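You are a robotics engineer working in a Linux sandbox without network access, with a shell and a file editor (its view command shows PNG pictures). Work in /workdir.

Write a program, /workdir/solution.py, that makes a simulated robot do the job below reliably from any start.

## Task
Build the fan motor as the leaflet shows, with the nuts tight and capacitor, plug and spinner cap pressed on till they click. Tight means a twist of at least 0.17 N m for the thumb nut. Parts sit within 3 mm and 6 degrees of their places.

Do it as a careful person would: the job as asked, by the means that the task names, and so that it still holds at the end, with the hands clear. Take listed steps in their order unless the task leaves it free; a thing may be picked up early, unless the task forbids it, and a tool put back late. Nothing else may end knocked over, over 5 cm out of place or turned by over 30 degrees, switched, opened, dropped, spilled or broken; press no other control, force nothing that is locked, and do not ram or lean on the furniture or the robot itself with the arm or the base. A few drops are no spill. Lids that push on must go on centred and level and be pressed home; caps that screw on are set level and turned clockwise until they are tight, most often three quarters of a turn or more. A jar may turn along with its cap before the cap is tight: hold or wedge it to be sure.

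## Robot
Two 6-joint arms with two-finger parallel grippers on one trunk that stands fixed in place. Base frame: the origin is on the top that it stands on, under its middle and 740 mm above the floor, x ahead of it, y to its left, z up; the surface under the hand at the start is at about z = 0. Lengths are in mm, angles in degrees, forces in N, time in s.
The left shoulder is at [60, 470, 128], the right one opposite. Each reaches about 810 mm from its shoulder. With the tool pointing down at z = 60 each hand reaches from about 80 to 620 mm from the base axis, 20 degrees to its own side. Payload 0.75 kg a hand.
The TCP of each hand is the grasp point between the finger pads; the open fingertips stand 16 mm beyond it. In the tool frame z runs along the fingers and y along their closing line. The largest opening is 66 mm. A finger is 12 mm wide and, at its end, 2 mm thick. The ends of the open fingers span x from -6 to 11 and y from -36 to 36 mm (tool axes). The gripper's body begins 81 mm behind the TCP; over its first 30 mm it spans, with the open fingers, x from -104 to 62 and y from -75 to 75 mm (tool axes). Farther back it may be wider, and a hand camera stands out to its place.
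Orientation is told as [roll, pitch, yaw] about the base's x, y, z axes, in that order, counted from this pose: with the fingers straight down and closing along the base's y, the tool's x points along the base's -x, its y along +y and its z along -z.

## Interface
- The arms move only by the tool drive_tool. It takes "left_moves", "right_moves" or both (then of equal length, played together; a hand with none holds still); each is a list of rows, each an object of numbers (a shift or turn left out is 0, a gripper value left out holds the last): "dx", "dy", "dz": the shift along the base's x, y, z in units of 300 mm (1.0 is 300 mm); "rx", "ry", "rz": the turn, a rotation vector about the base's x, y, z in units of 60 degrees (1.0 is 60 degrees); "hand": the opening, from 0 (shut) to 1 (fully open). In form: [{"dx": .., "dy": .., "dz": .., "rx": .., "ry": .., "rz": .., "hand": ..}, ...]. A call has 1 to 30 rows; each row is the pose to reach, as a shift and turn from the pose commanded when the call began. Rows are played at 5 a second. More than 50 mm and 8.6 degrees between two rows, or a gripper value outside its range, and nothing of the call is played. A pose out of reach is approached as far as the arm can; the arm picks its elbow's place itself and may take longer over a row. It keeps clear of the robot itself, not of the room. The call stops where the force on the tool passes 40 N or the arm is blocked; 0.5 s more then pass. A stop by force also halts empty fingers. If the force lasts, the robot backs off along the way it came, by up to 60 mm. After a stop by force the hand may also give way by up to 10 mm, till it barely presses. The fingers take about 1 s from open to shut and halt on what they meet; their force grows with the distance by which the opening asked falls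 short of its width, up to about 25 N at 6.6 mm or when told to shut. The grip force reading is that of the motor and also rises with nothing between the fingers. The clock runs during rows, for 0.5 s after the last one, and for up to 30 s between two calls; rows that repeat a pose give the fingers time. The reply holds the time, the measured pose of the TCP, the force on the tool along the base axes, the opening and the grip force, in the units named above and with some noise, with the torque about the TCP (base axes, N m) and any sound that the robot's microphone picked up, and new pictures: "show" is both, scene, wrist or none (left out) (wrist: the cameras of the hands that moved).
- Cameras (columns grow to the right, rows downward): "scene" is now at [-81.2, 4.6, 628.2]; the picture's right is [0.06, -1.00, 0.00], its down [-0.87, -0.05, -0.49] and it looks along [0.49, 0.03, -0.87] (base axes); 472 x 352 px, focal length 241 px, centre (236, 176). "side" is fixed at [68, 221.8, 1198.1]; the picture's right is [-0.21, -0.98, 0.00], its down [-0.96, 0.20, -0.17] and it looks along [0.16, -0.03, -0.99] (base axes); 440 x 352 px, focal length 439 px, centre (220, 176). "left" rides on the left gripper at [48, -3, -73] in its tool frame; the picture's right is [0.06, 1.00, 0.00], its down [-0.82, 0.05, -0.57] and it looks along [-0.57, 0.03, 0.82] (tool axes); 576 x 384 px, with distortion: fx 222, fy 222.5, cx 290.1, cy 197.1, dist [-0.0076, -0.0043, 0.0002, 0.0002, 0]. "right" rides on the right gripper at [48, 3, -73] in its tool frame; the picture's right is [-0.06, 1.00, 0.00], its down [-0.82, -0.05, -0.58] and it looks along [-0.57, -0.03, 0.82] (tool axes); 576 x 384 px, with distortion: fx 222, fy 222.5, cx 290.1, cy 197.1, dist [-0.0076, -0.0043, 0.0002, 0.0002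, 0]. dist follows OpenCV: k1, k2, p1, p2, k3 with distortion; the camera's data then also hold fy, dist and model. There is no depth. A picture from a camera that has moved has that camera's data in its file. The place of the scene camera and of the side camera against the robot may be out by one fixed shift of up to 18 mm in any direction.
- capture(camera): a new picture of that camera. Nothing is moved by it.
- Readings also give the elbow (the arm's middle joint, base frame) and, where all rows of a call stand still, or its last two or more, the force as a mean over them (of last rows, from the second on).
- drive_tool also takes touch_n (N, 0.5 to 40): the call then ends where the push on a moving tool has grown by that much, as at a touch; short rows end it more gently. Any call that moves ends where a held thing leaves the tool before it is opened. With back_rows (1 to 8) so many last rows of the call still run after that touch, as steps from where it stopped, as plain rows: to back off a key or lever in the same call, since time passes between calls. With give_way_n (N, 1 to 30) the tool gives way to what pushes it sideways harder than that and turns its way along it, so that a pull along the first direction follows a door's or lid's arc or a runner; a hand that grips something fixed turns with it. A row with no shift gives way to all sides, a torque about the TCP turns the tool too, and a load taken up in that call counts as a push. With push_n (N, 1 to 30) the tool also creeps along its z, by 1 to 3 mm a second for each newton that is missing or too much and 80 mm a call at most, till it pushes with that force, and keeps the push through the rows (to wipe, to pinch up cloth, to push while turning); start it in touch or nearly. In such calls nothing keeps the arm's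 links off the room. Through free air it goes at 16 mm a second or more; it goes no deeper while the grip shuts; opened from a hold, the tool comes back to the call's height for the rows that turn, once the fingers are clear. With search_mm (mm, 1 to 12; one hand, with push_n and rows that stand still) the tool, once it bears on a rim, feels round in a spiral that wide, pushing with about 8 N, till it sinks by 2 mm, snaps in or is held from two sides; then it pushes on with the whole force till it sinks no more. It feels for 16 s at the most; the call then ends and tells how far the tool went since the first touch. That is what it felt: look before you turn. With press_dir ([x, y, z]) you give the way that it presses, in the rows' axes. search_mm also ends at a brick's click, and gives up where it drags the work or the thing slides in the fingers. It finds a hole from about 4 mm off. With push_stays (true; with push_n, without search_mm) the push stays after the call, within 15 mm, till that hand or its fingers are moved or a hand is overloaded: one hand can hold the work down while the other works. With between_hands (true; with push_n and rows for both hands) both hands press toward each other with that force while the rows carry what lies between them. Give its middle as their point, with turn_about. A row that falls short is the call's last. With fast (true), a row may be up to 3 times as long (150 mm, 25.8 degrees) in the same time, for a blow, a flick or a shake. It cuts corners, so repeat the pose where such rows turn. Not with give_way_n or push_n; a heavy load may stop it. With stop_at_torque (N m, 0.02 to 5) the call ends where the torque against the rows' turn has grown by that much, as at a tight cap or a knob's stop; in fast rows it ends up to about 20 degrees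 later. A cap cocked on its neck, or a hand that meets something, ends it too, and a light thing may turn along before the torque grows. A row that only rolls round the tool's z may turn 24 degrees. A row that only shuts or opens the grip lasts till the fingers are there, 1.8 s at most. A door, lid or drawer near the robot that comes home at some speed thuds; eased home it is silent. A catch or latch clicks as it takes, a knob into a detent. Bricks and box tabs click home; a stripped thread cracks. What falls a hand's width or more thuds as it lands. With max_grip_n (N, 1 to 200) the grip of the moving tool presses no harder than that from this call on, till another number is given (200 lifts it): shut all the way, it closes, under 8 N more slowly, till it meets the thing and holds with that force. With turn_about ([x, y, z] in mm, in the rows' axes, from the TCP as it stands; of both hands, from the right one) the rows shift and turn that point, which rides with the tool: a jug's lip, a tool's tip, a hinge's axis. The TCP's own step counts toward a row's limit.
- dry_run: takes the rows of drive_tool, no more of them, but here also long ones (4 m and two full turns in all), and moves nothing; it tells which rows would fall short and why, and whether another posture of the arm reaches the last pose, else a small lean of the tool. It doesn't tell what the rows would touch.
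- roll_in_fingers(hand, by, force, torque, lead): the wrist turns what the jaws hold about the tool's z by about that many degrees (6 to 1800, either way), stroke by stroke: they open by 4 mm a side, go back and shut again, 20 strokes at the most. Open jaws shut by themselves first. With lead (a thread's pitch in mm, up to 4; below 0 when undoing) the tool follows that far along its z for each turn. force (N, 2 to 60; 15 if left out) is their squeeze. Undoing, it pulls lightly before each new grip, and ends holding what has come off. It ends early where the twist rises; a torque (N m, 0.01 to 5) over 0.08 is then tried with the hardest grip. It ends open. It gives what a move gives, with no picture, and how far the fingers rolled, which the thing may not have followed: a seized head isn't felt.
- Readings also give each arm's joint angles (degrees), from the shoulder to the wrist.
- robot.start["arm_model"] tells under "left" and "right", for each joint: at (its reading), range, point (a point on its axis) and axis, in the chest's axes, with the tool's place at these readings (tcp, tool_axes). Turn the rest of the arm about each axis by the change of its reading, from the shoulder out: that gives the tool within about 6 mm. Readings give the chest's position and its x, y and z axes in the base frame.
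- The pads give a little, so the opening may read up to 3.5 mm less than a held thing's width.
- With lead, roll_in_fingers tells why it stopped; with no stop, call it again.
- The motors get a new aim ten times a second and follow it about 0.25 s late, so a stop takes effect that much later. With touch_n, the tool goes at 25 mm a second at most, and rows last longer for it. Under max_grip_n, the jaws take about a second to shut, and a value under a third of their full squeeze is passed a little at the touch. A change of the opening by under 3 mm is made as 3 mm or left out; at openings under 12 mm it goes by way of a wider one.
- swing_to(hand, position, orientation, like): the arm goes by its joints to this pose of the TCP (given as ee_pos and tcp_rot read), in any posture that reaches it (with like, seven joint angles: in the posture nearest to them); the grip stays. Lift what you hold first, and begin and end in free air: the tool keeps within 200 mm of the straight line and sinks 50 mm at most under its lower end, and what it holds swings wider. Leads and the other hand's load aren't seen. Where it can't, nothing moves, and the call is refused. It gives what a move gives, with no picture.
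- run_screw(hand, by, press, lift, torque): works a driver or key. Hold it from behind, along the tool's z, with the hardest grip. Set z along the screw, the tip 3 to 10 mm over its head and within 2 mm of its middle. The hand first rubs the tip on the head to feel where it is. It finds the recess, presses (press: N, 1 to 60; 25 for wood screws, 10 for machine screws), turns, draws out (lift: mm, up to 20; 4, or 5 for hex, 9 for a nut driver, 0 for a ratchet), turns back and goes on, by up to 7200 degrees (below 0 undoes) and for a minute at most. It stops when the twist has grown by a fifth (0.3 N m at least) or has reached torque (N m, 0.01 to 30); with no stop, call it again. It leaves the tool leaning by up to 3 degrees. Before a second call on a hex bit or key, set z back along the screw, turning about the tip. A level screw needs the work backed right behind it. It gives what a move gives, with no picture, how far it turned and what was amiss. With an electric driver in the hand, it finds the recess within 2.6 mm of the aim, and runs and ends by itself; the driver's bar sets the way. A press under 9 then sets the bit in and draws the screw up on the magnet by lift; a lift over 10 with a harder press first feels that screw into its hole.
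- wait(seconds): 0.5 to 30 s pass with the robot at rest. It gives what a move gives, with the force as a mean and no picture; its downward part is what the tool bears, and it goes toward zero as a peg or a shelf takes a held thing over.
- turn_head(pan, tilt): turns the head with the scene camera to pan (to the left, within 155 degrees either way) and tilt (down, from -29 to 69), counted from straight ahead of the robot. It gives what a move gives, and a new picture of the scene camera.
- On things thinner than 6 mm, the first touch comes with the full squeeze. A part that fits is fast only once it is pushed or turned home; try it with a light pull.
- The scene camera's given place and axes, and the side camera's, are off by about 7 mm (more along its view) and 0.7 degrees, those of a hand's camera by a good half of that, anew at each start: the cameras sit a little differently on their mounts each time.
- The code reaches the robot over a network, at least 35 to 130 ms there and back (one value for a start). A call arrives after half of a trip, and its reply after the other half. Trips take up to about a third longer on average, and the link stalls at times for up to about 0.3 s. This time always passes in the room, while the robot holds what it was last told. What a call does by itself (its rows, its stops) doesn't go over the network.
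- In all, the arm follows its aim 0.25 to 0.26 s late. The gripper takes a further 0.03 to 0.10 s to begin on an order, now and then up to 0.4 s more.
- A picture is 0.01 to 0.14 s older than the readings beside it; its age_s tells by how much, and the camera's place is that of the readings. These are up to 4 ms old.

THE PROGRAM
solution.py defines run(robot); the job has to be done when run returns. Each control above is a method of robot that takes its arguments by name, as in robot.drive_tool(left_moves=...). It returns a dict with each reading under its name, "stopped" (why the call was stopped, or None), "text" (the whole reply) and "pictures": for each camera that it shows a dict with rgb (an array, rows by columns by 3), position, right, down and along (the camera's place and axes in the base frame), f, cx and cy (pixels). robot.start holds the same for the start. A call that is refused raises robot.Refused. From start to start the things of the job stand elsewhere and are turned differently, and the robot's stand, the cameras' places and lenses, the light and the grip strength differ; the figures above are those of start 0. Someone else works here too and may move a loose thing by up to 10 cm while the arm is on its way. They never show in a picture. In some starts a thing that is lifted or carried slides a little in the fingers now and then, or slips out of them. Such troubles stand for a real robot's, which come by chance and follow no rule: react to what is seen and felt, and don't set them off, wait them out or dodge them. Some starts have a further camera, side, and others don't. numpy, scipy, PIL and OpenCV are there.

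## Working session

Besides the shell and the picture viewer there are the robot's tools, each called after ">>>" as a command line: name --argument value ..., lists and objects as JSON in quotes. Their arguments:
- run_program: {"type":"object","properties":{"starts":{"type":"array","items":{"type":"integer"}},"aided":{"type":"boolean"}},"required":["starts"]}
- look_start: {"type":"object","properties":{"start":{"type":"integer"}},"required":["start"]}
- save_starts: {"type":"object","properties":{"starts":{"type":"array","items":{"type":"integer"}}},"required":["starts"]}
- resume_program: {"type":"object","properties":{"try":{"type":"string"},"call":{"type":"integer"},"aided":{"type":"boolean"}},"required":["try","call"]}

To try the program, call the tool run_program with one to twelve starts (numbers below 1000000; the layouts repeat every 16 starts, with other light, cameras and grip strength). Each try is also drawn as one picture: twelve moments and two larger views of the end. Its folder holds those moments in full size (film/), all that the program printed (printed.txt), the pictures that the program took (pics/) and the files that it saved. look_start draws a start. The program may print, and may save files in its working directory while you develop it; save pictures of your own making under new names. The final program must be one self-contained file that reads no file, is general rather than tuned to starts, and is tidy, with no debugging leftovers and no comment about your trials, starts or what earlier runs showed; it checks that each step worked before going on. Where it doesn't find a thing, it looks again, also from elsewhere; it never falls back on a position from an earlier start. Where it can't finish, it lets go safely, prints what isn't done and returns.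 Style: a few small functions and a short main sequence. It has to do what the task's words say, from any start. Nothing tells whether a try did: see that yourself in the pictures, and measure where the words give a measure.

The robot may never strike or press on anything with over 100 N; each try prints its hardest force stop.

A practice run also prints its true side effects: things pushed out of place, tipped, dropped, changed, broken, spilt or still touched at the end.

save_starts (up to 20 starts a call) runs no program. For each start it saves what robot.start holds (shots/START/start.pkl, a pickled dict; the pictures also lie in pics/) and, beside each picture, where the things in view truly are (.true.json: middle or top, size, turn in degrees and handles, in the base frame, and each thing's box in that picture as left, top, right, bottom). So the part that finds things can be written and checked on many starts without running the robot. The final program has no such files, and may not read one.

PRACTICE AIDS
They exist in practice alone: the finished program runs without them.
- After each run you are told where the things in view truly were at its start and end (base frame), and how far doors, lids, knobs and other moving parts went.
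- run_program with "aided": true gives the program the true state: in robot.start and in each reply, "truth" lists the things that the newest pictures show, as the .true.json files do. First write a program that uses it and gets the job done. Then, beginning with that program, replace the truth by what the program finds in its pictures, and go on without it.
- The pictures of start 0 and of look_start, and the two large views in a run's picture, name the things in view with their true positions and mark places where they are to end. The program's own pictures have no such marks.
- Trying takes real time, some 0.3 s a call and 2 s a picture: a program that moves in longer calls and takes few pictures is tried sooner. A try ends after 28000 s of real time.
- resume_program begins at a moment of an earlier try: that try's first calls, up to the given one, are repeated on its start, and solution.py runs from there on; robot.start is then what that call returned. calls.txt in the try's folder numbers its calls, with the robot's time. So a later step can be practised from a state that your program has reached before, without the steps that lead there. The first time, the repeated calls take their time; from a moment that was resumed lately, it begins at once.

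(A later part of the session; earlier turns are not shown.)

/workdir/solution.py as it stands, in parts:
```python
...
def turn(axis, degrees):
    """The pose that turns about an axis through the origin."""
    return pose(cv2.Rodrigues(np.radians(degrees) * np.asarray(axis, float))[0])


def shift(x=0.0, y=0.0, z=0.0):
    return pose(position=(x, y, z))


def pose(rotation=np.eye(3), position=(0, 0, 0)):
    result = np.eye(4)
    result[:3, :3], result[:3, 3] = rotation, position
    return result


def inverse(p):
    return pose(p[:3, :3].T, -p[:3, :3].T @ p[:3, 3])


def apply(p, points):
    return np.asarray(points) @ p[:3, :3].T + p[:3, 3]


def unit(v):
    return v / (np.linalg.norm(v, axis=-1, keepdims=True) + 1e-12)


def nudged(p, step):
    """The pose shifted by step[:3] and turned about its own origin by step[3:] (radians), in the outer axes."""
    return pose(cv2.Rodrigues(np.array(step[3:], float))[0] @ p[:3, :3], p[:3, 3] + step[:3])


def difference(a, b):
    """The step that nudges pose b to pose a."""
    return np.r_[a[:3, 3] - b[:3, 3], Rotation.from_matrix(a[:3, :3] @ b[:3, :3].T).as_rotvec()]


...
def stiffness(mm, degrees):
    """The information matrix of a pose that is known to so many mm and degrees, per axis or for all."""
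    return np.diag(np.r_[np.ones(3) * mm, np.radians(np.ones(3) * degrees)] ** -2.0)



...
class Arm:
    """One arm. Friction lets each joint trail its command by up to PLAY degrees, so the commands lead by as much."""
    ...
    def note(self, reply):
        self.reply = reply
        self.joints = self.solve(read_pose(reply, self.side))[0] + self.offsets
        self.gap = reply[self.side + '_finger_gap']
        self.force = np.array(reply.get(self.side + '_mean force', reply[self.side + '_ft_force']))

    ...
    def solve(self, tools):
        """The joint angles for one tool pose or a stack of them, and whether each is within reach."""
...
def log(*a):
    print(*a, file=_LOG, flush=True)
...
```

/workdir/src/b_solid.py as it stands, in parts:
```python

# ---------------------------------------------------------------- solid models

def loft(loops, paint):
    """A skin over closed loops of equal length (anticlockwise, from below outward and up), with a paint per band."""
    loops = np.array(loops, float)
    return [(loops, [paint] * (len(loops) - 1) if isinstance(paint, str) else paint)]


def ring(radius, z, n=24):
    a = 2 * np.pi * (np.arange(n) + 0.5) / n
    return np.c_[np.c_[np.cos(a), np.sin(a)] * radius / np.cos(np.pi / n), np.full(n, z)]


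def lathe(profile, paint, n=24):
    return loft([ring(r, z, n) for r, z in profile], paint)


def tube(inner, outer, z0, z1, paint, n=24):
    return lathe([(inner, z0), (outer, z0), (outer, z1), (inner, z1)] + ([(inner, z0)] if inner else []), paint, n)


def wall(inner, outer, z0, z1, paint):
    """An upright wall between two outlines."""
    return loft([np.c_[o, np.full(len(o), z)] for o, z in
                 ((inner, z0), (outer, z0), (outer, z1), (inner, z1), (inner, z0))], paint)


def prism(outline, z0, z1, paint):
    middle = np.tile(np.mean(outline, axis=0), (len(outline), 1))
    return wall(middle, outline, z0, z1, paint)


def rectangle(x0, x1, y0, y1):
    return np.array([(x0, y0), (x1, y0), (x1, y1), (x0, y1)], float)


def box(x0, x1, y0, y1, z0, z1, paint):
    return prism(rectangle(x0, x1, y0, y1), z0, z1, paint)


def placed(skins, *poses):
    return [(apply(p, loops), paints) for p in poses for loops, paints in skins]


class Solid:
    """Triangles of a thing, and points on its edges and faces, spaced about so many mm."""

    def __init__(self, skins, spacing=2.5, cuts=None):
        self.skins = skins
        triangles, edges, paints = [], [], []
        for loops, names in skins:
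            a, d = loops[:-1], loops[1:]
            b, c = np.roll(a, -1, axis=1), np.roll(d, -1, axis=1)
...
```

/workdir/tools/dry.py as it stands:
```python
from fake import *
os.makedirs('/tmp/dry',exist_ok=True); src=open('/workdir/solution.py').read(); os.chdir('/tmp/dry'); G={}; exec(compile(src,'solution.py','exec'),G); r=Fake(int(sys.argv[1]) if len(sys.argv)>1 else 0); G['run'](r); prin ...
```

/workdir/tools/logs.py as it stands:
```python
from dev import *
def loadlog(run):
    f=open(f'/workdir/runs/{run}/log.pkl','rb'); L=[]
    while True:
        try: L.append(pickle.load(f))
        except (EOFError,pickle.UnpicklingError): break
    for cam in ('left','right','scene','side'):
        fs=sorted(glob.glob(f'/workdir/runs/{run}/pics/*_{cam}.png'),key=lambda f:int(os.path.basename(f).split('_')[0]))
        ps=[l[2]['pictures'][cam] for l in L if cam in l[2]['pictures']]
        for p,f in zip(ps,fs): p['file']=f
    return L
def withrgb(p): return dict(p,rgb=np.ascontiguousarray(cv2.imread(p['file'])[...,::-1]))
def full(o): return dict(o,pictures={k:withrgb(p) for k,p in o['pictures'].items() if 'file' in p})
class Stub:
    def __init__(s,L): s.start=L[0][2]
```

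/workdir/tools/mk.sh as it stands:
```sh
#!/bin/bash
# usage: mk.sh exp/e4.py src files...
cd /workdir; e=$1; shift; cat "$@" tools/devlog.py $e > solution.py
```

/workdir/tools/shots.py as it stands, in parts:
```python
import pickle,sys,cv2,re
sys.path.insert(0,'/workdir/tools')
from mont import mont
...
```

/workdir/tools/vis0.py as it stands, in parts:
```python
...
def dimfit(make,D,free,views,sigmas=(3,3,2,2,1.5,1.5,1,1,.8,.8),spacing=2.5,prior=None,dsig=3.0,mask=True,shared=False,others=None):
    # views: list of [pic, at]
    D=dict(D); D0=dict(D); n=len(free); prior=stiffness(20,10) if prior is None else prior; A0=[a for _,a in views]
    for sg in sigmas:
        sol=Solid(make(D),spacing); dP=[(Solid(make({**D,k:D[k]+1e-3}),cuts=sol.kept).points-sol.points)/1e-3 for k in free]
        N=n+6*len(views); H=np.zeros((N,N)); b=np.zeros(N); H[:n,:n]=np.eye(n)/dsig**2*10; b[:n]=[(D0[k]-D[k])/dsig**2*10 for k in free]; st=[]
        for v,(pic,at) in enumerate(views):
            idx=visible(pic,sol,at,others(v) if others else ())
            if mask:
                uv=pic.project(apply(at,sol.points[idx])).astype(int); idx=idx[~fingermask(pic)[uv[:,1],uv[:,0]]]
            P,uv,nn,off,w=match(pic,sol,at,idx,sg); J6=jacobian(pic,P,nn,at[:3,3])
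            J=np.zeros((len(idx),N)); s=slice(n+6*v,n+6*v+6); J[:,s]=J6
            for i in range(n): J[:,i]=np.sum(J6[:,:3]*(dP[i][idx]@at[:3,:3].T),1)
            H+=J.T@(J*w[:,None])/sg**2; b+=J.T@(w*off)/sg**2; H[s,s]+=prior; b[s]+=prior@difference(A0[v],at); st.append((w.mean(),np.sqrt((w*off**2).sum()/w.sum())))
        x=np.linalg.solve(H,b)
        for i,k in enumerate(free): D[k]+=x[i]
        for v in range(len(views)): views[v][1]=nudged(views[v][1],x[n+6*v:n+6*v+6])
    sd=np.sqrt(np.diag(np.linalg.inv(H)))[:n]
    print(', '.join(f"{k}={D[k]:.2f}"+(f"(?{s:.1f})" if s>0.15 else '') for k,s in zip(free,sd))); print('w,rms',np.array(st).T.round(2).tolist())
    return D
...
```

```bash
cd /workdir
python3 - <<'E'
s=open('/workdir/src/b_solid.py').read()
i=s.index('class Solid:')
s=s[:i]+'''def cast(points, triangles, camera):
    """For the ray from a camera to each point: the point's distance over that of the first triangle met (0 if
    there is none), and which triangle that is."""
    ratio, which = np.zeros(len(points)), np.zeros(len(points), int)
    rays, corners = apply(inverse(camera), points), apply(inverse(camera), triangles)
    if not len(corners) or not len(points):
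        return ratio, which
    spots, flat = rays[:, :2] / rays[:, 2:].clip(1), corners[..., :2] / corners[..., 2:].clip(1)
    low, high = flat.min(axis=1), flat.max(axis=1)
    a, b, c = corners.transpose(1, 0, 2)
    weights = np.stack([np.cross(b, c), np.cross(c, a), np.cross(a, b)])
    weights /= np.sum(weights[0] * a, axis=1)[:, None]
    count = int(np.sqrt(len(points) / 70)) + 1
    for column in np.array_split(np.argsort(spots[:, 0]), count):
        for tile in np.array_split(column[np.argsort(spots[column, 1])], count):
            near = np.flatnonzero(np.all((high >= spots[tile].min(axis=0)) & (low <= spots[tile].max(axis=0)), axis=1))
            if len(near):
                share = weights[:, near] @ rays[tile].T
                met = share.sum(axis=0) * (share.min(axis=0) > -1e-6)
                ratio[tile], which[tile] = met.max(axis=0), near[met.argmax(axis=0)]
    return ratio, which


def hidden(points, triangles, camera):
    return (cast(points, triangles, camera)[0] - 1) * np.linalg.norm(points - camera[:3, 3], axis=1) > 0.6


class Solid:
    """The painted triangles of a thing, and points along its edges, about so many mm apart."""

    def __init__(self, skins, spacing=1.5):
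        triangles, edges, paints = [], [], []
        for loops, names in skins:
            a, d = loops[:-1], loops[1:]
            b, c = np.roll(a, -1, axis=1), np.roll(d, -1, axis=1)
            paint = np.repeat([[PAINT[name]] for name in names], loops.shape[1], axis=1)
            triangles += [np.stack(t, axis=2).reshape(-1, 3, 3) for t in ((a, b, c), (a, c, d))]
            paints += [paint.ravel()] * 2
            face = np.dstack([unit(np.cross(c - a, d - b)), paint])
            edges.append(np.dstack([d, a, face, np.roll(face, 1, axis=1)]).reshape(-1, 14))
            first = 0 if np.allclose(loops[0], loops[-1]) else 1
            edges.append(np.dstack([a, b, face, np.roll(face, 1, axis=0)])[first:].reshape(-1, 14))
        triangles = np.concatenate(triangles)
        areas = np.cross(triangles[:, 1] - triangles[:, 0], triangles[:, 2] - triangles[:, 0]) / 2
        real = np.linalg.norm(areas, axis=1) > 1e-3
        self.triangles, self.areas, self.paints = triangles[real], areas[real], np.concatenate(paints)[real]
        self.corners = np.unique(self.triangles.reshape(-1, 3).round(3), axis=0)
        self.middle = (self.corners.min(axis=0) + self.corners.max(axis=0)) / 2
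        self.radius = np.linalg.norm(self.corners - self.middle, axis=1).max()
        self.sample_edges(np.concatenate(edges), spacing)

    def sample_edges(self, edges, spacing):
        """Each edge is given as its two ends, then the normal and paint of the face to its left and to its right."""
        length = np.linalg.norm(edges[:, 3:6] - edges[:, :3], axis=1)
        bend = np.sum(edges[:, 6:9] * edges[:, 10:13], axis=1)
        repainted = edges[:, 9] != edges[:, 13]
        faced = np.minimum(np.abs(edges[:, 6:9]).sum(1), np.abs(edges[:, 10:13]).sum(1)) > 0.5
        counts = np.rint(length / spacing).clip(1).astype(int) * ((length > 0.2) & faced & ((bend < 0.9995) | repainted))
        which = np.repeat(np.arange(len(edges)), counts)
        along = np.concatenate([(np.arange(n) + 0.5) / n for n in counts if n])[:, None]
        edges = edges[which]
        self.points = edges[:, :3] * (1 - along) + edges[:, 3:6] * along
        self.tangents = (edges[:, 3:6] - edges[:, :3]) / counts[which, None]
        self.sides = np.stack([edges[:, 6:9], edges[:, 10:13]], axis=1)
        self.side_paints = edges[:, [9, 13]].astype(int)
        self.sharp = ((bend < 0.8) | repainted)[which]

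    def front(self, at, eye):
        """Which triangles face the eye when the solid lies at this pose."""
        return np.sum(self.areas * (apply(inverse(at), eye) - self.triangles[:, 0]), axis=1) > 1e-3

    def facing(self, at, eye):
        return apply(at, self.triangles[self.front(at, eye)])

    def outline(self, at, camera, others=()):
        """The edge points that make lines in a camera's picture, and the paints to their left and right (-1 for
        whatever lies behind). Others are pairs of solid and pose that may hide it."""
        eye = camera[:3, 3]
        front = np.einsum('nij,nj->ni', self.sides, apply(inverse(at), eye) - self.points) > 0
        index = np.flatnonzero((front[:, 0] != front[:, 1]) | (self.sharp & front[:, 0]))
        cover = np.concatenate([solid.facing(where, eye) for solid, where in [(self, at), *others]])
        index = index[~hidden(apply(at, self.points[index]), cover, camera)]
        return index, np.where(front, self.side_paints, -1)[index]
'''
s=s.replace('''# ---------------------------------------------------------------- solid models
''','''# ---------------------------------------------------------------- solid models

# Lightness, redness and blueness against the table's colour (see View.colours), then how widely each varies.
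COLOURS = {
    'table': (0.0, 0.0, 0.0, 0.45, 0.05, 0.06),
    'wood': (0.3, -0.02, 0.04, 0.3, 0.05, 0.06),
    'grey': (0.1, -0.17, 0.25, 0.4, 0.05, 0.07),
    'steel': (0.2, -0.1, 0.15, 0.5, 0.09, 0.14),
    'plate': (-0.3, -0.4, 0.55, 0.4, 0.1, 0.12),
    'white': (0.55, -0.17, 0.25, 0.3, 0.05, 0.07),
    'black': (-0.8, -0.18, 0.3, 0.45, 0.06, 0.08),
    'iron': (-0.3, -0.1, 0.18, 0.45, 0.06, 0.08),
    'brass': (-0.15, 0.08, -0.65, 0.45, 0.08, 0.25),
    'yellow': (0.1, 0.02, -0.7, 0.45, 0.07, 0.22),
    'red': (-0.2, 0.7, 0.2, 0.4, 0.2, 0.1),
    'copper': (-0.3, 0.6, -0.25, 0.45, 0.2, 0.2),
    'blue': (0.1, -0.7, 0.55, 0.4, 0.17, 0.12),
}
PAINT = {name: number for number, name in enumerate(COLOURS)}

''')
open('/workdir/src/b_solid.py','w').write(s)
E
cat > src/c_models.py <<'E'


# ---------------------------------------------------------------- the things, upright and with their foot at the origin

QUARTERS = [turn(Z, angle) for angle in (0, 90, 180, 270)]
STUD = 41.72


def polygon(apothem, sides, count, phase=0.0):
    """A regular polygon as so many points, evenly spread in angle."""
    a = 2 * np.pi * np.arange(count) / count
    off_middle = (a - np.radians(phase) + np.pi / sides) % (2 * np.pi / sides) - np.pi / sides
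    return np.c_[np.cos(a), np.sin(a)] * (apothem / np.cos(off_middle))[:, None]


def frame(x, y, rim, z0, z1, paint):
    """A rectangular wall around a hollow of these half widths."""
    return wall(rectangle(-x, x, -y, y), rectangle(-x - rim, x + rim, -y - rim, y + rim), z0, z1, paint)


def base_model():
    outer, inner = polygon(50.9, 12, 48, 15), polygon(39.9, 8, 48)
    loops = ((0 * outer, 17.6), (outer, 17.6), (outer, 40.1), (inner, 40.1), (inner, 24.1), (0 * inner, 24.1))
    stud = tube(0, 8.5, 10, 40.3, 'grey', 16) + tube(0, 2.9, 40.3, 108, 'steel', 12)
    bolt = prism(polygon(4.2, 6, 6, 30), 10, 13, 'steel')
    return (box(-75, 75, -80, 80, 0, 10, 'plate') + loft([np.c_[o, np.full(48, z)] for o, z in loops], 'grey')
            + tube(16, 18, 24.1, 26.1, 'grey') + placed(placed(stud, shift(STUD, STUD)), *QUARTERS)
            + placed(frame(12.3, 6.3, 2.8, 24.1, 33.1, 'white'), shift(y=85)) + box(-18, 18, 50, 98, 19, 24.1, 'grey')
            + placed(frame(19.5, 8.6, 2.1, 24.1, 32.6, 'black'), shift(y=-85)) + box(-21.8, 21.8, -98, -50, 19, 24.1, 'grey')
            + placed(bolt, *[shift(x, y) for x in (-66.2, 66.2) for y in (-71.1, 71.1)]))


def yoke_model():
    eighth = [(47, 0), (47, 7.4), (40, 4.4), (40, 10.5), (40, 16.57), (36.1, 20.47), (32.19, 24.38)]
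    quarter = np.array(eighth + [(28.28, 28.28)] + [(y, x) for x, y in eighth[:0:-1]])
    inner = np.concatenate([quarter @ q[:2, :2].T for q in QUARTERS])
    lug = placed(tube(3.35, 8.2, 0, 26, 'iron', 20), shift(STUD, STUD))
    return wall(inner, polygon(52, 1000, len(inner)), 0, 26, 'iron') + placed(lug, *QUARTERS)


def pole_model(paint):
    """The dovetail points along x."""
    a = np.radians(np.linspace(-33.6, 33.6, 7))
    back, middle, face = (np.c_[np.cos(a) * r - 32.6, np.sin(a) * r] for r in (25.3, 23.65, 22))
    return (box(-6.3, -5.1, -13.8, 13.8, 0, 49.4, paint) + box(5.1, 6.3, -13.8, 13.8, 0, 49.4, paint)
            + box(-6.3, 6.3, -13.8, 13.8, 49.4, 51, paint) + box(-5.1, 5.1, -12.6, 12.6, 2, 47.5, 'copper')
            + prism(np.array([(6.3, -4), (13.6, -6.6), (13.6, 6.6), (6.3, 4)]), 12, 38, 'iron')
            + wall(np.r_[middle, middle[::-1]], np.r_[back, face[::-1]], 12, 38, 'iron'))


def rotor_model():
    profile = [(0, 0), (4.9, 0), (4.9, 13.7), (21, 13.7), (21, 16), (21, 42.5), (21, 45.3), (4.9, 45.3), (4.9, 92.6),
               (4, 92.6), (4, 142), (0, 142)]
    return lathe(profile, ['steel'] * 4 + ['iron'] + ['steel'] * 6)


def bearing_model():
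    profile = [(5.1, 0), (8.1, 0), (12.55, 0), (15, 0), (15, 9), (12.55, 9), (8.1, 9), (5.5, 9), (5.1, 0)]
    return lathe(profile, ['steel', 'black', 'steel', 'steel'] * 2, 32)


def shield_model():
    hub = lathe([(7.8, 30.9), (15.4, 30.9), (15.4, 22.3), (19.9, 22.3), (19.9, 39), (7.8, 39), (7.8, 30.9)], 'grey', 32)
    arm = box(19.4, 51.7, -4.7, 4.7, 25.6, 30.7, 'grey') + placed(tube(3.35, 7.8, 0, 31.1, 'grey', 20), shift(59))
    return hub + tube(47.9, 52.2, 25.3, 30.6, 'grey', 48) + placed(placed(arm, turn(Z, 45)), *QUARTERS)


def nut_model():
    return lathe([(3.2, 0), (6, 0), (6, 4.5), (11.5, 4.5), (11.5, 14.6), (3.2, 14.6), (3.2, 0)], 'brass')


def plug_model():
    wire = [apply(shift(7.4 * np.cos(a), 0, 28 + 6.9 * np.sin(a)) @ turn(Y, -np.degrees(a)) @ turn(X, 90), ring(1, 0, 8))
            for a in np.linspace(0, np.pi, 7)]
    return box(-12, 12, -5.8, 5.8, 0, 28, 'white') + loft(wire, 'blue')


def capacitor_model():
    label = box(-15.5, 15.5, 7.8, 7.9, 20.5, 26.5, 'steel')
    return box(-19, 19, -7.8, 7.8, 0, 30, 'black') + placed(label, QUARTERS[0], QUARTERS[2])


def impeller_model():
    half = np.array([(18.7, 10.4, 8), (41.3, 30, 9), (65.5, 43, 9), (79.7, 39, 6.5), (97.3, 15.3, 2.3)])
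    edge = np.r_[half * [1, -1, -1], half[::-1]] + 13 * Z
    spine = edge * [0.99, 0, 0] + 13 * Z
    blade = loft([spine - Z, edge - Z, edge + Z, spine + Z], 'blue')
    return tube(4.1, 20.3, 0, 25.5, 'blue', 32) + placed(blade, *[turn(Z, a) for a in (0, 120, 240)])


def cap_model():
    return lathe([(0, 12), (4, 12), (4, 0), (13, 0), (13, 12), (11.7, 18), (6.2, 23), (0, 23)], 'white')


def finger_model():
    """The finger on the tool's +y side, with its tip's inner edge at y = 0."""
    sections = ((-62, -26, 31, 7, 27), (-55, -26, 31, 6.5, 27), (16, -1.8, 8.3, 0, 0.9))
    loops = [np.c_[rectangle(*section[1:]), np.full(4, section[0])] for section in sections]
    return loft([0 * loops[0] + loops[0].mean(axis=0), *loops, 0 * loops[-1] + loops[-1].mean(axis=0)], 'black')


def fingers(gap):
    finger = placed(finger_model(), shift(y=gap / 2))
    return Solid(finger + [(loops[:, ::-1] * [1, -1, 1], paints) for loops, paints in finger], 2)
E
cat > src/e_view.py <<'E'


# ---------------------------------------------------------------- pictures

PAINT_MEANS, PAINT_SPREADS = np.split(np.array(list(COLOURS.values()), np.float32), 2, axis=1)
TO_COLOUR = np.array([[1 / 3, 1, 0], [1 / 3, -1, -1], [1 / 3, 0, 1]], np.float32)


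def likeness(colours, paints):
    """From 0 to 1, how well colours agree with paints."""
    off = (colours - PAINT_MEANS[paints]) / PAINT_SPREADS[paints]
    return (1 + np.sum(off * off, axis=-1) / 9) ** -4


class View:
    """A hand camera's picture, with the camera's pose and the part of the picture that the hand leaves free."""

    def __init__(self, picture, mount, tool, gap, white=None):
        self.image = cv2.GaussianBlur(np.ascontiguousarray(picture['rgb']), (0, 0), 0.6)
        self.focal = np.array([picture['f'], picture.get('fy', picture['f'])])
        self.centre, self.distortion = np.array([picture['cx'], picture['cy']]), picture.get('dist', np.zeros(5))
        self.gap = gap
        self.place(mount, tool)
        self.table = self.table_colour(white)

    def place(self, mount, tool):
        self.tool, self.at = tool, tool @ mount
        self.free = np.ones(self.image.shape[:2], np.uint8)
        self.free[int(self.project(apply(tool, [-25, 0, -70]))[1]):] = 0
        corners = fingers(self.gap).corners
        for side in (1, -1):
            finger = self.project(apply(tool, corners[corners[:, 1] * side >= 0]))
            cv2.fillConvexPoly(self.free, cv2.convexHull(np.rint(finger).astype(np.int32)), 0)
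        self.free = cv2.erode(self.free, np.ones((7, 7), np.uint8), borderValue=0)

    def table_colour(self, white):
        """The commonest colour is the table's; a hue known from this camera's other pictures narrows the choice."""
        colours = np.log(self.image[::4, ::4][self.free[::4, ::4] > 0] + np.float32(10)) @ TO_COLOUR
        if white is None:
            return np.median(colours, axis=0)
        near = np.linalg.norm(colours[:, 1:] - white[1:], axis=1) < 0.07
        return np.median(colours[near], axis=0) if near.mean() > 0.1 else white

    def colours(self, rgb):
        return np.log(rgb + np.float32(10)) @ TO_COLOUR - self.table

    def project(self, points):
        local = apply(inverse(self.at), points)
        x = local[..., :2] / np.maximum(local[..., 2:], 1)
        r = np.minimum(np.sum(x * x, axis=-1, keepdims=True), 4)
        k1, k2, p1, p2, k3 = self.distortion
        x = x * (1 + r * (k1 + r * (k2 + r * k3))) + 2 * x[..., :1] * x[..., 1:] * [p1, p2] + (r + 2 * x * x) * [p2, p1]
        return x * self.focal + self.centre

    def sample(self, pixels, image=None):
        """The picture, or a map of the same size, at pixels given as rows by columns by 2."""
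        return cv2.remap(self.image if image is None else image, pixels.astype(np.float32), None, cv2.INTER_LINEAR)

    def shows(self, points):
        return self.sample(self.project(points)[None], self.free)[0] > 0 if len(points) else np.zeros(0, bool)

    def outline(self, solid, at, others=(), masked=True):
        index, paints = solid.outline(at, self.at, others)
        seen = self.shows(apply(at, solid.points[index])) | (not masked)
        return index[seen], paints[seen]

    def lines(self, points, tangents):
        """Where pieces of edge lie in the picture, the direction to their left, and their length."""
        pixels = self.project(points)
        along = self.project(points + tangents) - pixels
        return pixels, unit(along)[:, ::-1] * [1, -1], np.linalg.norm(along, axis=1)

    def match(self, pixels, normals, paints, spread):
        """How far to its left each piece of edge is found in the picture, and from 0 to 1 how surely."""
        taps = np.arange(-np.ceil(2.5 * spread) - 2, np.ceil(2.5 * spread) + 2.1, 0.5)
        across = pixels[:, None] + taps[:, None] * normals[:, None]
        beside = 0.8 * normals[:, None, ::-1] * [1, -1]
        profile = (self.sample(across + beside).astype(np.float32) + self.sample(across - beside)) / 2
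        slope = np.linalg.norm(profile[:, 5:-1] - profile[:, 1:-5], axis=2) / 2 / np.sqrt(3)
        before, here, after = slope[:, :-2], slope[:, 1:-1], slope[:, 2:]
        offset = taps[4:-4] + 0.25 * (before - after) / np.minimum(before - 2 * here + after, -1e-6)
        peak = (here > before) & (here >= after)
        weight = peak * here ** 2 / (here ** 2 + 16) * np.exp(-0.5 * (offset * peak / spread) ** 2)
        colours = self.colours(profile)
        for paint, side in ((paints[:, :1], colours[:, 7:-1]), (paints[:, 1:], colours[:, 1:-7])):
            weight *= np.where(paint < 0, 1, 0.4 + 0.6 * np.sqrt(likeness(side, paint)))
        best = np.arange(len(pixels)), weight.argmax(axis=1)
        return (offset * peak)[best], weight[best]

    def equations(self, solid, at, outline, spread):
        """The normal equations for the step that nudges a solid onto its edges, and the length of edge that was
        found and that was sought."""
        index, paints = outline
        if not len(index):
            return np.zeros((6, 6)), np.zeros(6), np.zeros(2)
        points = apply(at, solid.points[index])
        pixels, normals, length = self.lines(points, solid.tangents[index] @ at[:3, :3].T)
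        offset, weight = self.match(pixels, normals, paints, spread)
        local = apply(inverse(self.at), points)
        pull = normals * self.focal / local[:, 2:]
        pull = np.c_[pull, -np.sum(pull * local[:, :2], axis=1) / local[:, 2]] @ self.at[:3, :3].T
        slopes = np.c_[pull, np.cross(points - at[:3, 3], pull)]
        weighted = slopes.T * weight * length.clip(0, 3) / (3 * spread ** 2)
        return weighted @ slopes, weighted @ offset, np.array([weight @ length, length.sum()])


def fit(solid, sights, prior, spreads=(2.5, 2, 1.5, 1.2, 1, 0.8, 0.8), masked=True):
    """Fits a solid to its edges. Each sight is a view, the solid's expected pose in it and what else may hide it;
    the poses move as one. Returns the first one, its information matrix and the share of edges found."""
    first = at = sights[0][1]
    links = [expected @ inverse(first) for _, expected, _ in sights]
    for number, spread in enumerate(spreads):
        if number % 4 == 0:
            outlines = [view.outline(solid, link @ at, others, masked) for (view, _, others), link in zip(sights, links)]
        information, pull, found = prior.copy(), prior @ difference(first, at), np.full(2, 1e-9) * [0, 1]
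        for (view, _, _), link, outline in zip(sights, links, outlines):
            matrix, vector, lengths = view.equations(solid, link @ at, outline, spread)
            axes = np.kron(np.eye(2), link[:3, :3])
            information, pull, found = information + axes.T @ matrix @ axes, pull + axes.T @ vector, found + lengths
        at = nudged(at, np.linalg.solve(information, pull))
    return at, information, found[0] / found[1]
E
cat > tools/dev.py <<'E'
import os; os.environ['OPENBLAS_NUM_THREADS']='1'
import sys,pickle,json,glob,time
sys.path.insert(0,'/workdir/tools')
OFFLINE=True
for f in sorted(glob.glob('/workdir/src/*.py')): exec(compile(open(f).read(),f,'exec'))
from mont import mont
np.set_printoptions(precision=2,suppress=True,linewidth=200)
cv2.setNumThreads(1)
DEG=np.array([1,1,1,57.2958,57.2958,57.2958])
def draw(view,items,scale=2,crop=None,gain=1.3,colours=((0,255,0),(255,0,255),(0,255,255),(255,255,0)),others=(),centre=None,masked=True,labels=None):
    im=cv2.resize(cv2.convertScaleAbs(view.image[...,::-1],alpha=gain),None,fx=scale,fy=scale,interpolation=cv2.INTER_CUBIC); U=[]
    for k,(s,a) in enumerate(items):
        idx=view.outline(s,a,[o for j,o in enumerate(items) if j!=k]+list(others),masked)[0]; uv=(view.project(apply(a,s.points[idx]))+0.5)*scale-0.5; U.append(uv)
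        for u,v in uv: cv2.circle(im,(int(u*16),int(v*16)),int(4*scale**.7),colours[k%len(colours)],-1,cv2.LINE_AA,4)
    if crop:
        U=U[0]; c=(view.project(centre)*scale if centre is not None else (U.min(0)+U.max(0))/2 if len(U) else np.array([288,192])*scale); w=int(crop*scale)
        im=cv2.getRectSubPix(im,(w,w),(float(round(c[0]))+.5*(w%2==0),float(round(c[1]))+.5*(w%2==0)))
    im=np.ascontiguousarray(im[::-1,::-1])
    for (s,a),l in zip(items,labels or []):
        u,v=view.project(apply(a,s.middle))*scale; cv2.putText(im,l,(int(im.shape[1]-u)+8,int(im.shape[0]-v)-8),cv2.FONT_HERSHEY_SIMPLEX,.42,(255,255,255),1)
    return im
def dimfit(make,D,free,sights,spreads=(2,2,1.5,1.5,1,1,.8,.8),spacing=1.5,prior=None,dsig=1.0,masked=True):
    # sights: list of [views, pose, others]
    D=dict(D); D0=dict(D); n=len(free); prior=stiffness(20,10) if prior is None else prior; A0=[s[1] for s in sights]
    for sg in spreads:
        sol=Solid(make(D),spacing); dP=[]
        for k in free:
            for e in (1e-4,-1e-4):
                P=Solid(make({**D,k:D[k]+e}),spacing).points
                if len(P)==len(sol.points): break
            dP.append((P-sol.points)/e)
        N=n+6*len(sights); H=np.zeros((N,N)); b=np.zeros(N); H[:n,:n]=np.eye(n)/dsig**2; b[:n]=[(D0[k]-D[k])/dsig**2 for k in free]; st=[]
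        for v,(views,at,others) in enumerate(sights):
            s=slice(n+6*v,n+6*v+6); H[s,s]+=prior; b[s]+=prior@difference(A0[v],at); cols=np.r_[0:n,n+6*v:n+6*v+6]
            for view in views:
                idx,paints=view.outline(sol,at,others,masked)
                if len(idx)==0: continue
                P=apply(at,sol.points[idx]); uv,nn,ln=view.lines(P,sol.tangents[idx]@at[:3,:3].T); off,w=view.match(uv,nn,paints,sg)
                Q=apply(inverse(view.at),P); m=nn*view.focal/Q[:,2:]; g=np.c_[m,-(m*Q[:,:2]).sum(1)/Q[:,2]]@view.at[:3,:3].T
                J=np.c_[np.array([np.sum(g*(d[idx]@at[:3,:3].T),1) for d in dP]).T.reshape(len(idx),n),g,np.cross(P-at[:3,3],g)]; ww=w*ln.clip(0,3)/3/sg**2
                H[np.ix_(cols,cols)]+=J.T@(J*ww[:,None]); b[cols]+=J.T@(ww*off); st.append((w.mean(),np.sqrt((w*off**2).sum()/w.sum())))
        x=np.linalg.solve(H,b)
        for i,k in enumerate(free): D[k]+=x[i]
        for v in range(len(sights)): sights[v][1]=nudged(sights[v][1],x[n+6*v:n+6*v+6])
    sd=np.sqrt(np.diag(np.linalg.inv(H)))[:n]
    print(', '.join(f"{k}={D[k]:.2f}"+(f"(?{s:.1f})" if s>0.2 else '') for k,s in zip(free,sd)),'| w,rms',np.mean(st,0))
    return D
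E
python3 - <<'E'
import sys; sys.path.insert(0,'tools')
from logs import *
for s in (0,1,2,4,5,6,7,8):
    L=loadlog(f'006_start{s}'); st=Stub(L); out=[]
    for h in ('left','right'):
        A=Arm(st,h); T=[]
        for n,(name,kw,o) in enumerate(L):
            if h in o['pictures']:
                A.note(o); v=View(withrgb(o['pictures'][h]),A.mount,A.tool,A.gap); T.append(v.table)
        T=np.array(T); print(s,h,np.median(T,0),T.std(0),T[:,0].min(),T[:,0].max())
E
```

```text
0 left [ 4.66  0.14 -0.24] [0.09 0.03 0.04] 4.5532393 4.8505883
0 right [ 4.89  0.16 -0.26] [0.14 0.02 0.02] 4.603802 5.040401
1 left [ 4.76  0.15 -0.24] [0.1  0.02 0.03] 4.636604 4.926658
1 right [ 4.82  0.14 -0.23] [0.1  0.02 0.03] 4.6345754 4.9810166
2 left [ 4.68  0.16 -0.25] [0.07 0.02 0.03] 4.5486465 4.806729
2 right [ 4.78  0.15 -0.21] [0.08 0.03 0.02] 4.682784 4.886886
4 left [ 4.89  0.08 -0.2 ] [0.09 0.02 0.03] 4.6548843 4.982514
4 right [ 5.07  0.2  -0.28] [0.12 0.02 0.02] 4.746442 5.200699
5 left [ 4.58  0.2  -0.32] [0.13 0.03 0.03] 4.3591332 4.815236
5 right [ 4.88  0.21 -0.31] [0.15 0.02 0.02] 4.573901 5.1229796
6 left [ 4.67  0.15 -0.21] [0.1  0.03 0.04] 4.5140576 4.8142147
6 right [ 4.79  0.18 -0.22] [0.09 0.02 0.02] 4.58254 4.8658867
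7 left [ 4.66  0.11 -0.19] [0.1  0.03 0.03] 4.502152 4.846071
7 right [ 4.82  0.12 -0.19] [0.11 0.02 0.02] 4.6929026 5.0528083
8 left [ 4.69  0.17 -0.26] [0.1  0.02 0.03] 4.5122294 4.864437
8 right [ 4.97  0.15 -0.23] [0.09 0.01 0.02] 4.757612 5.0107245
```

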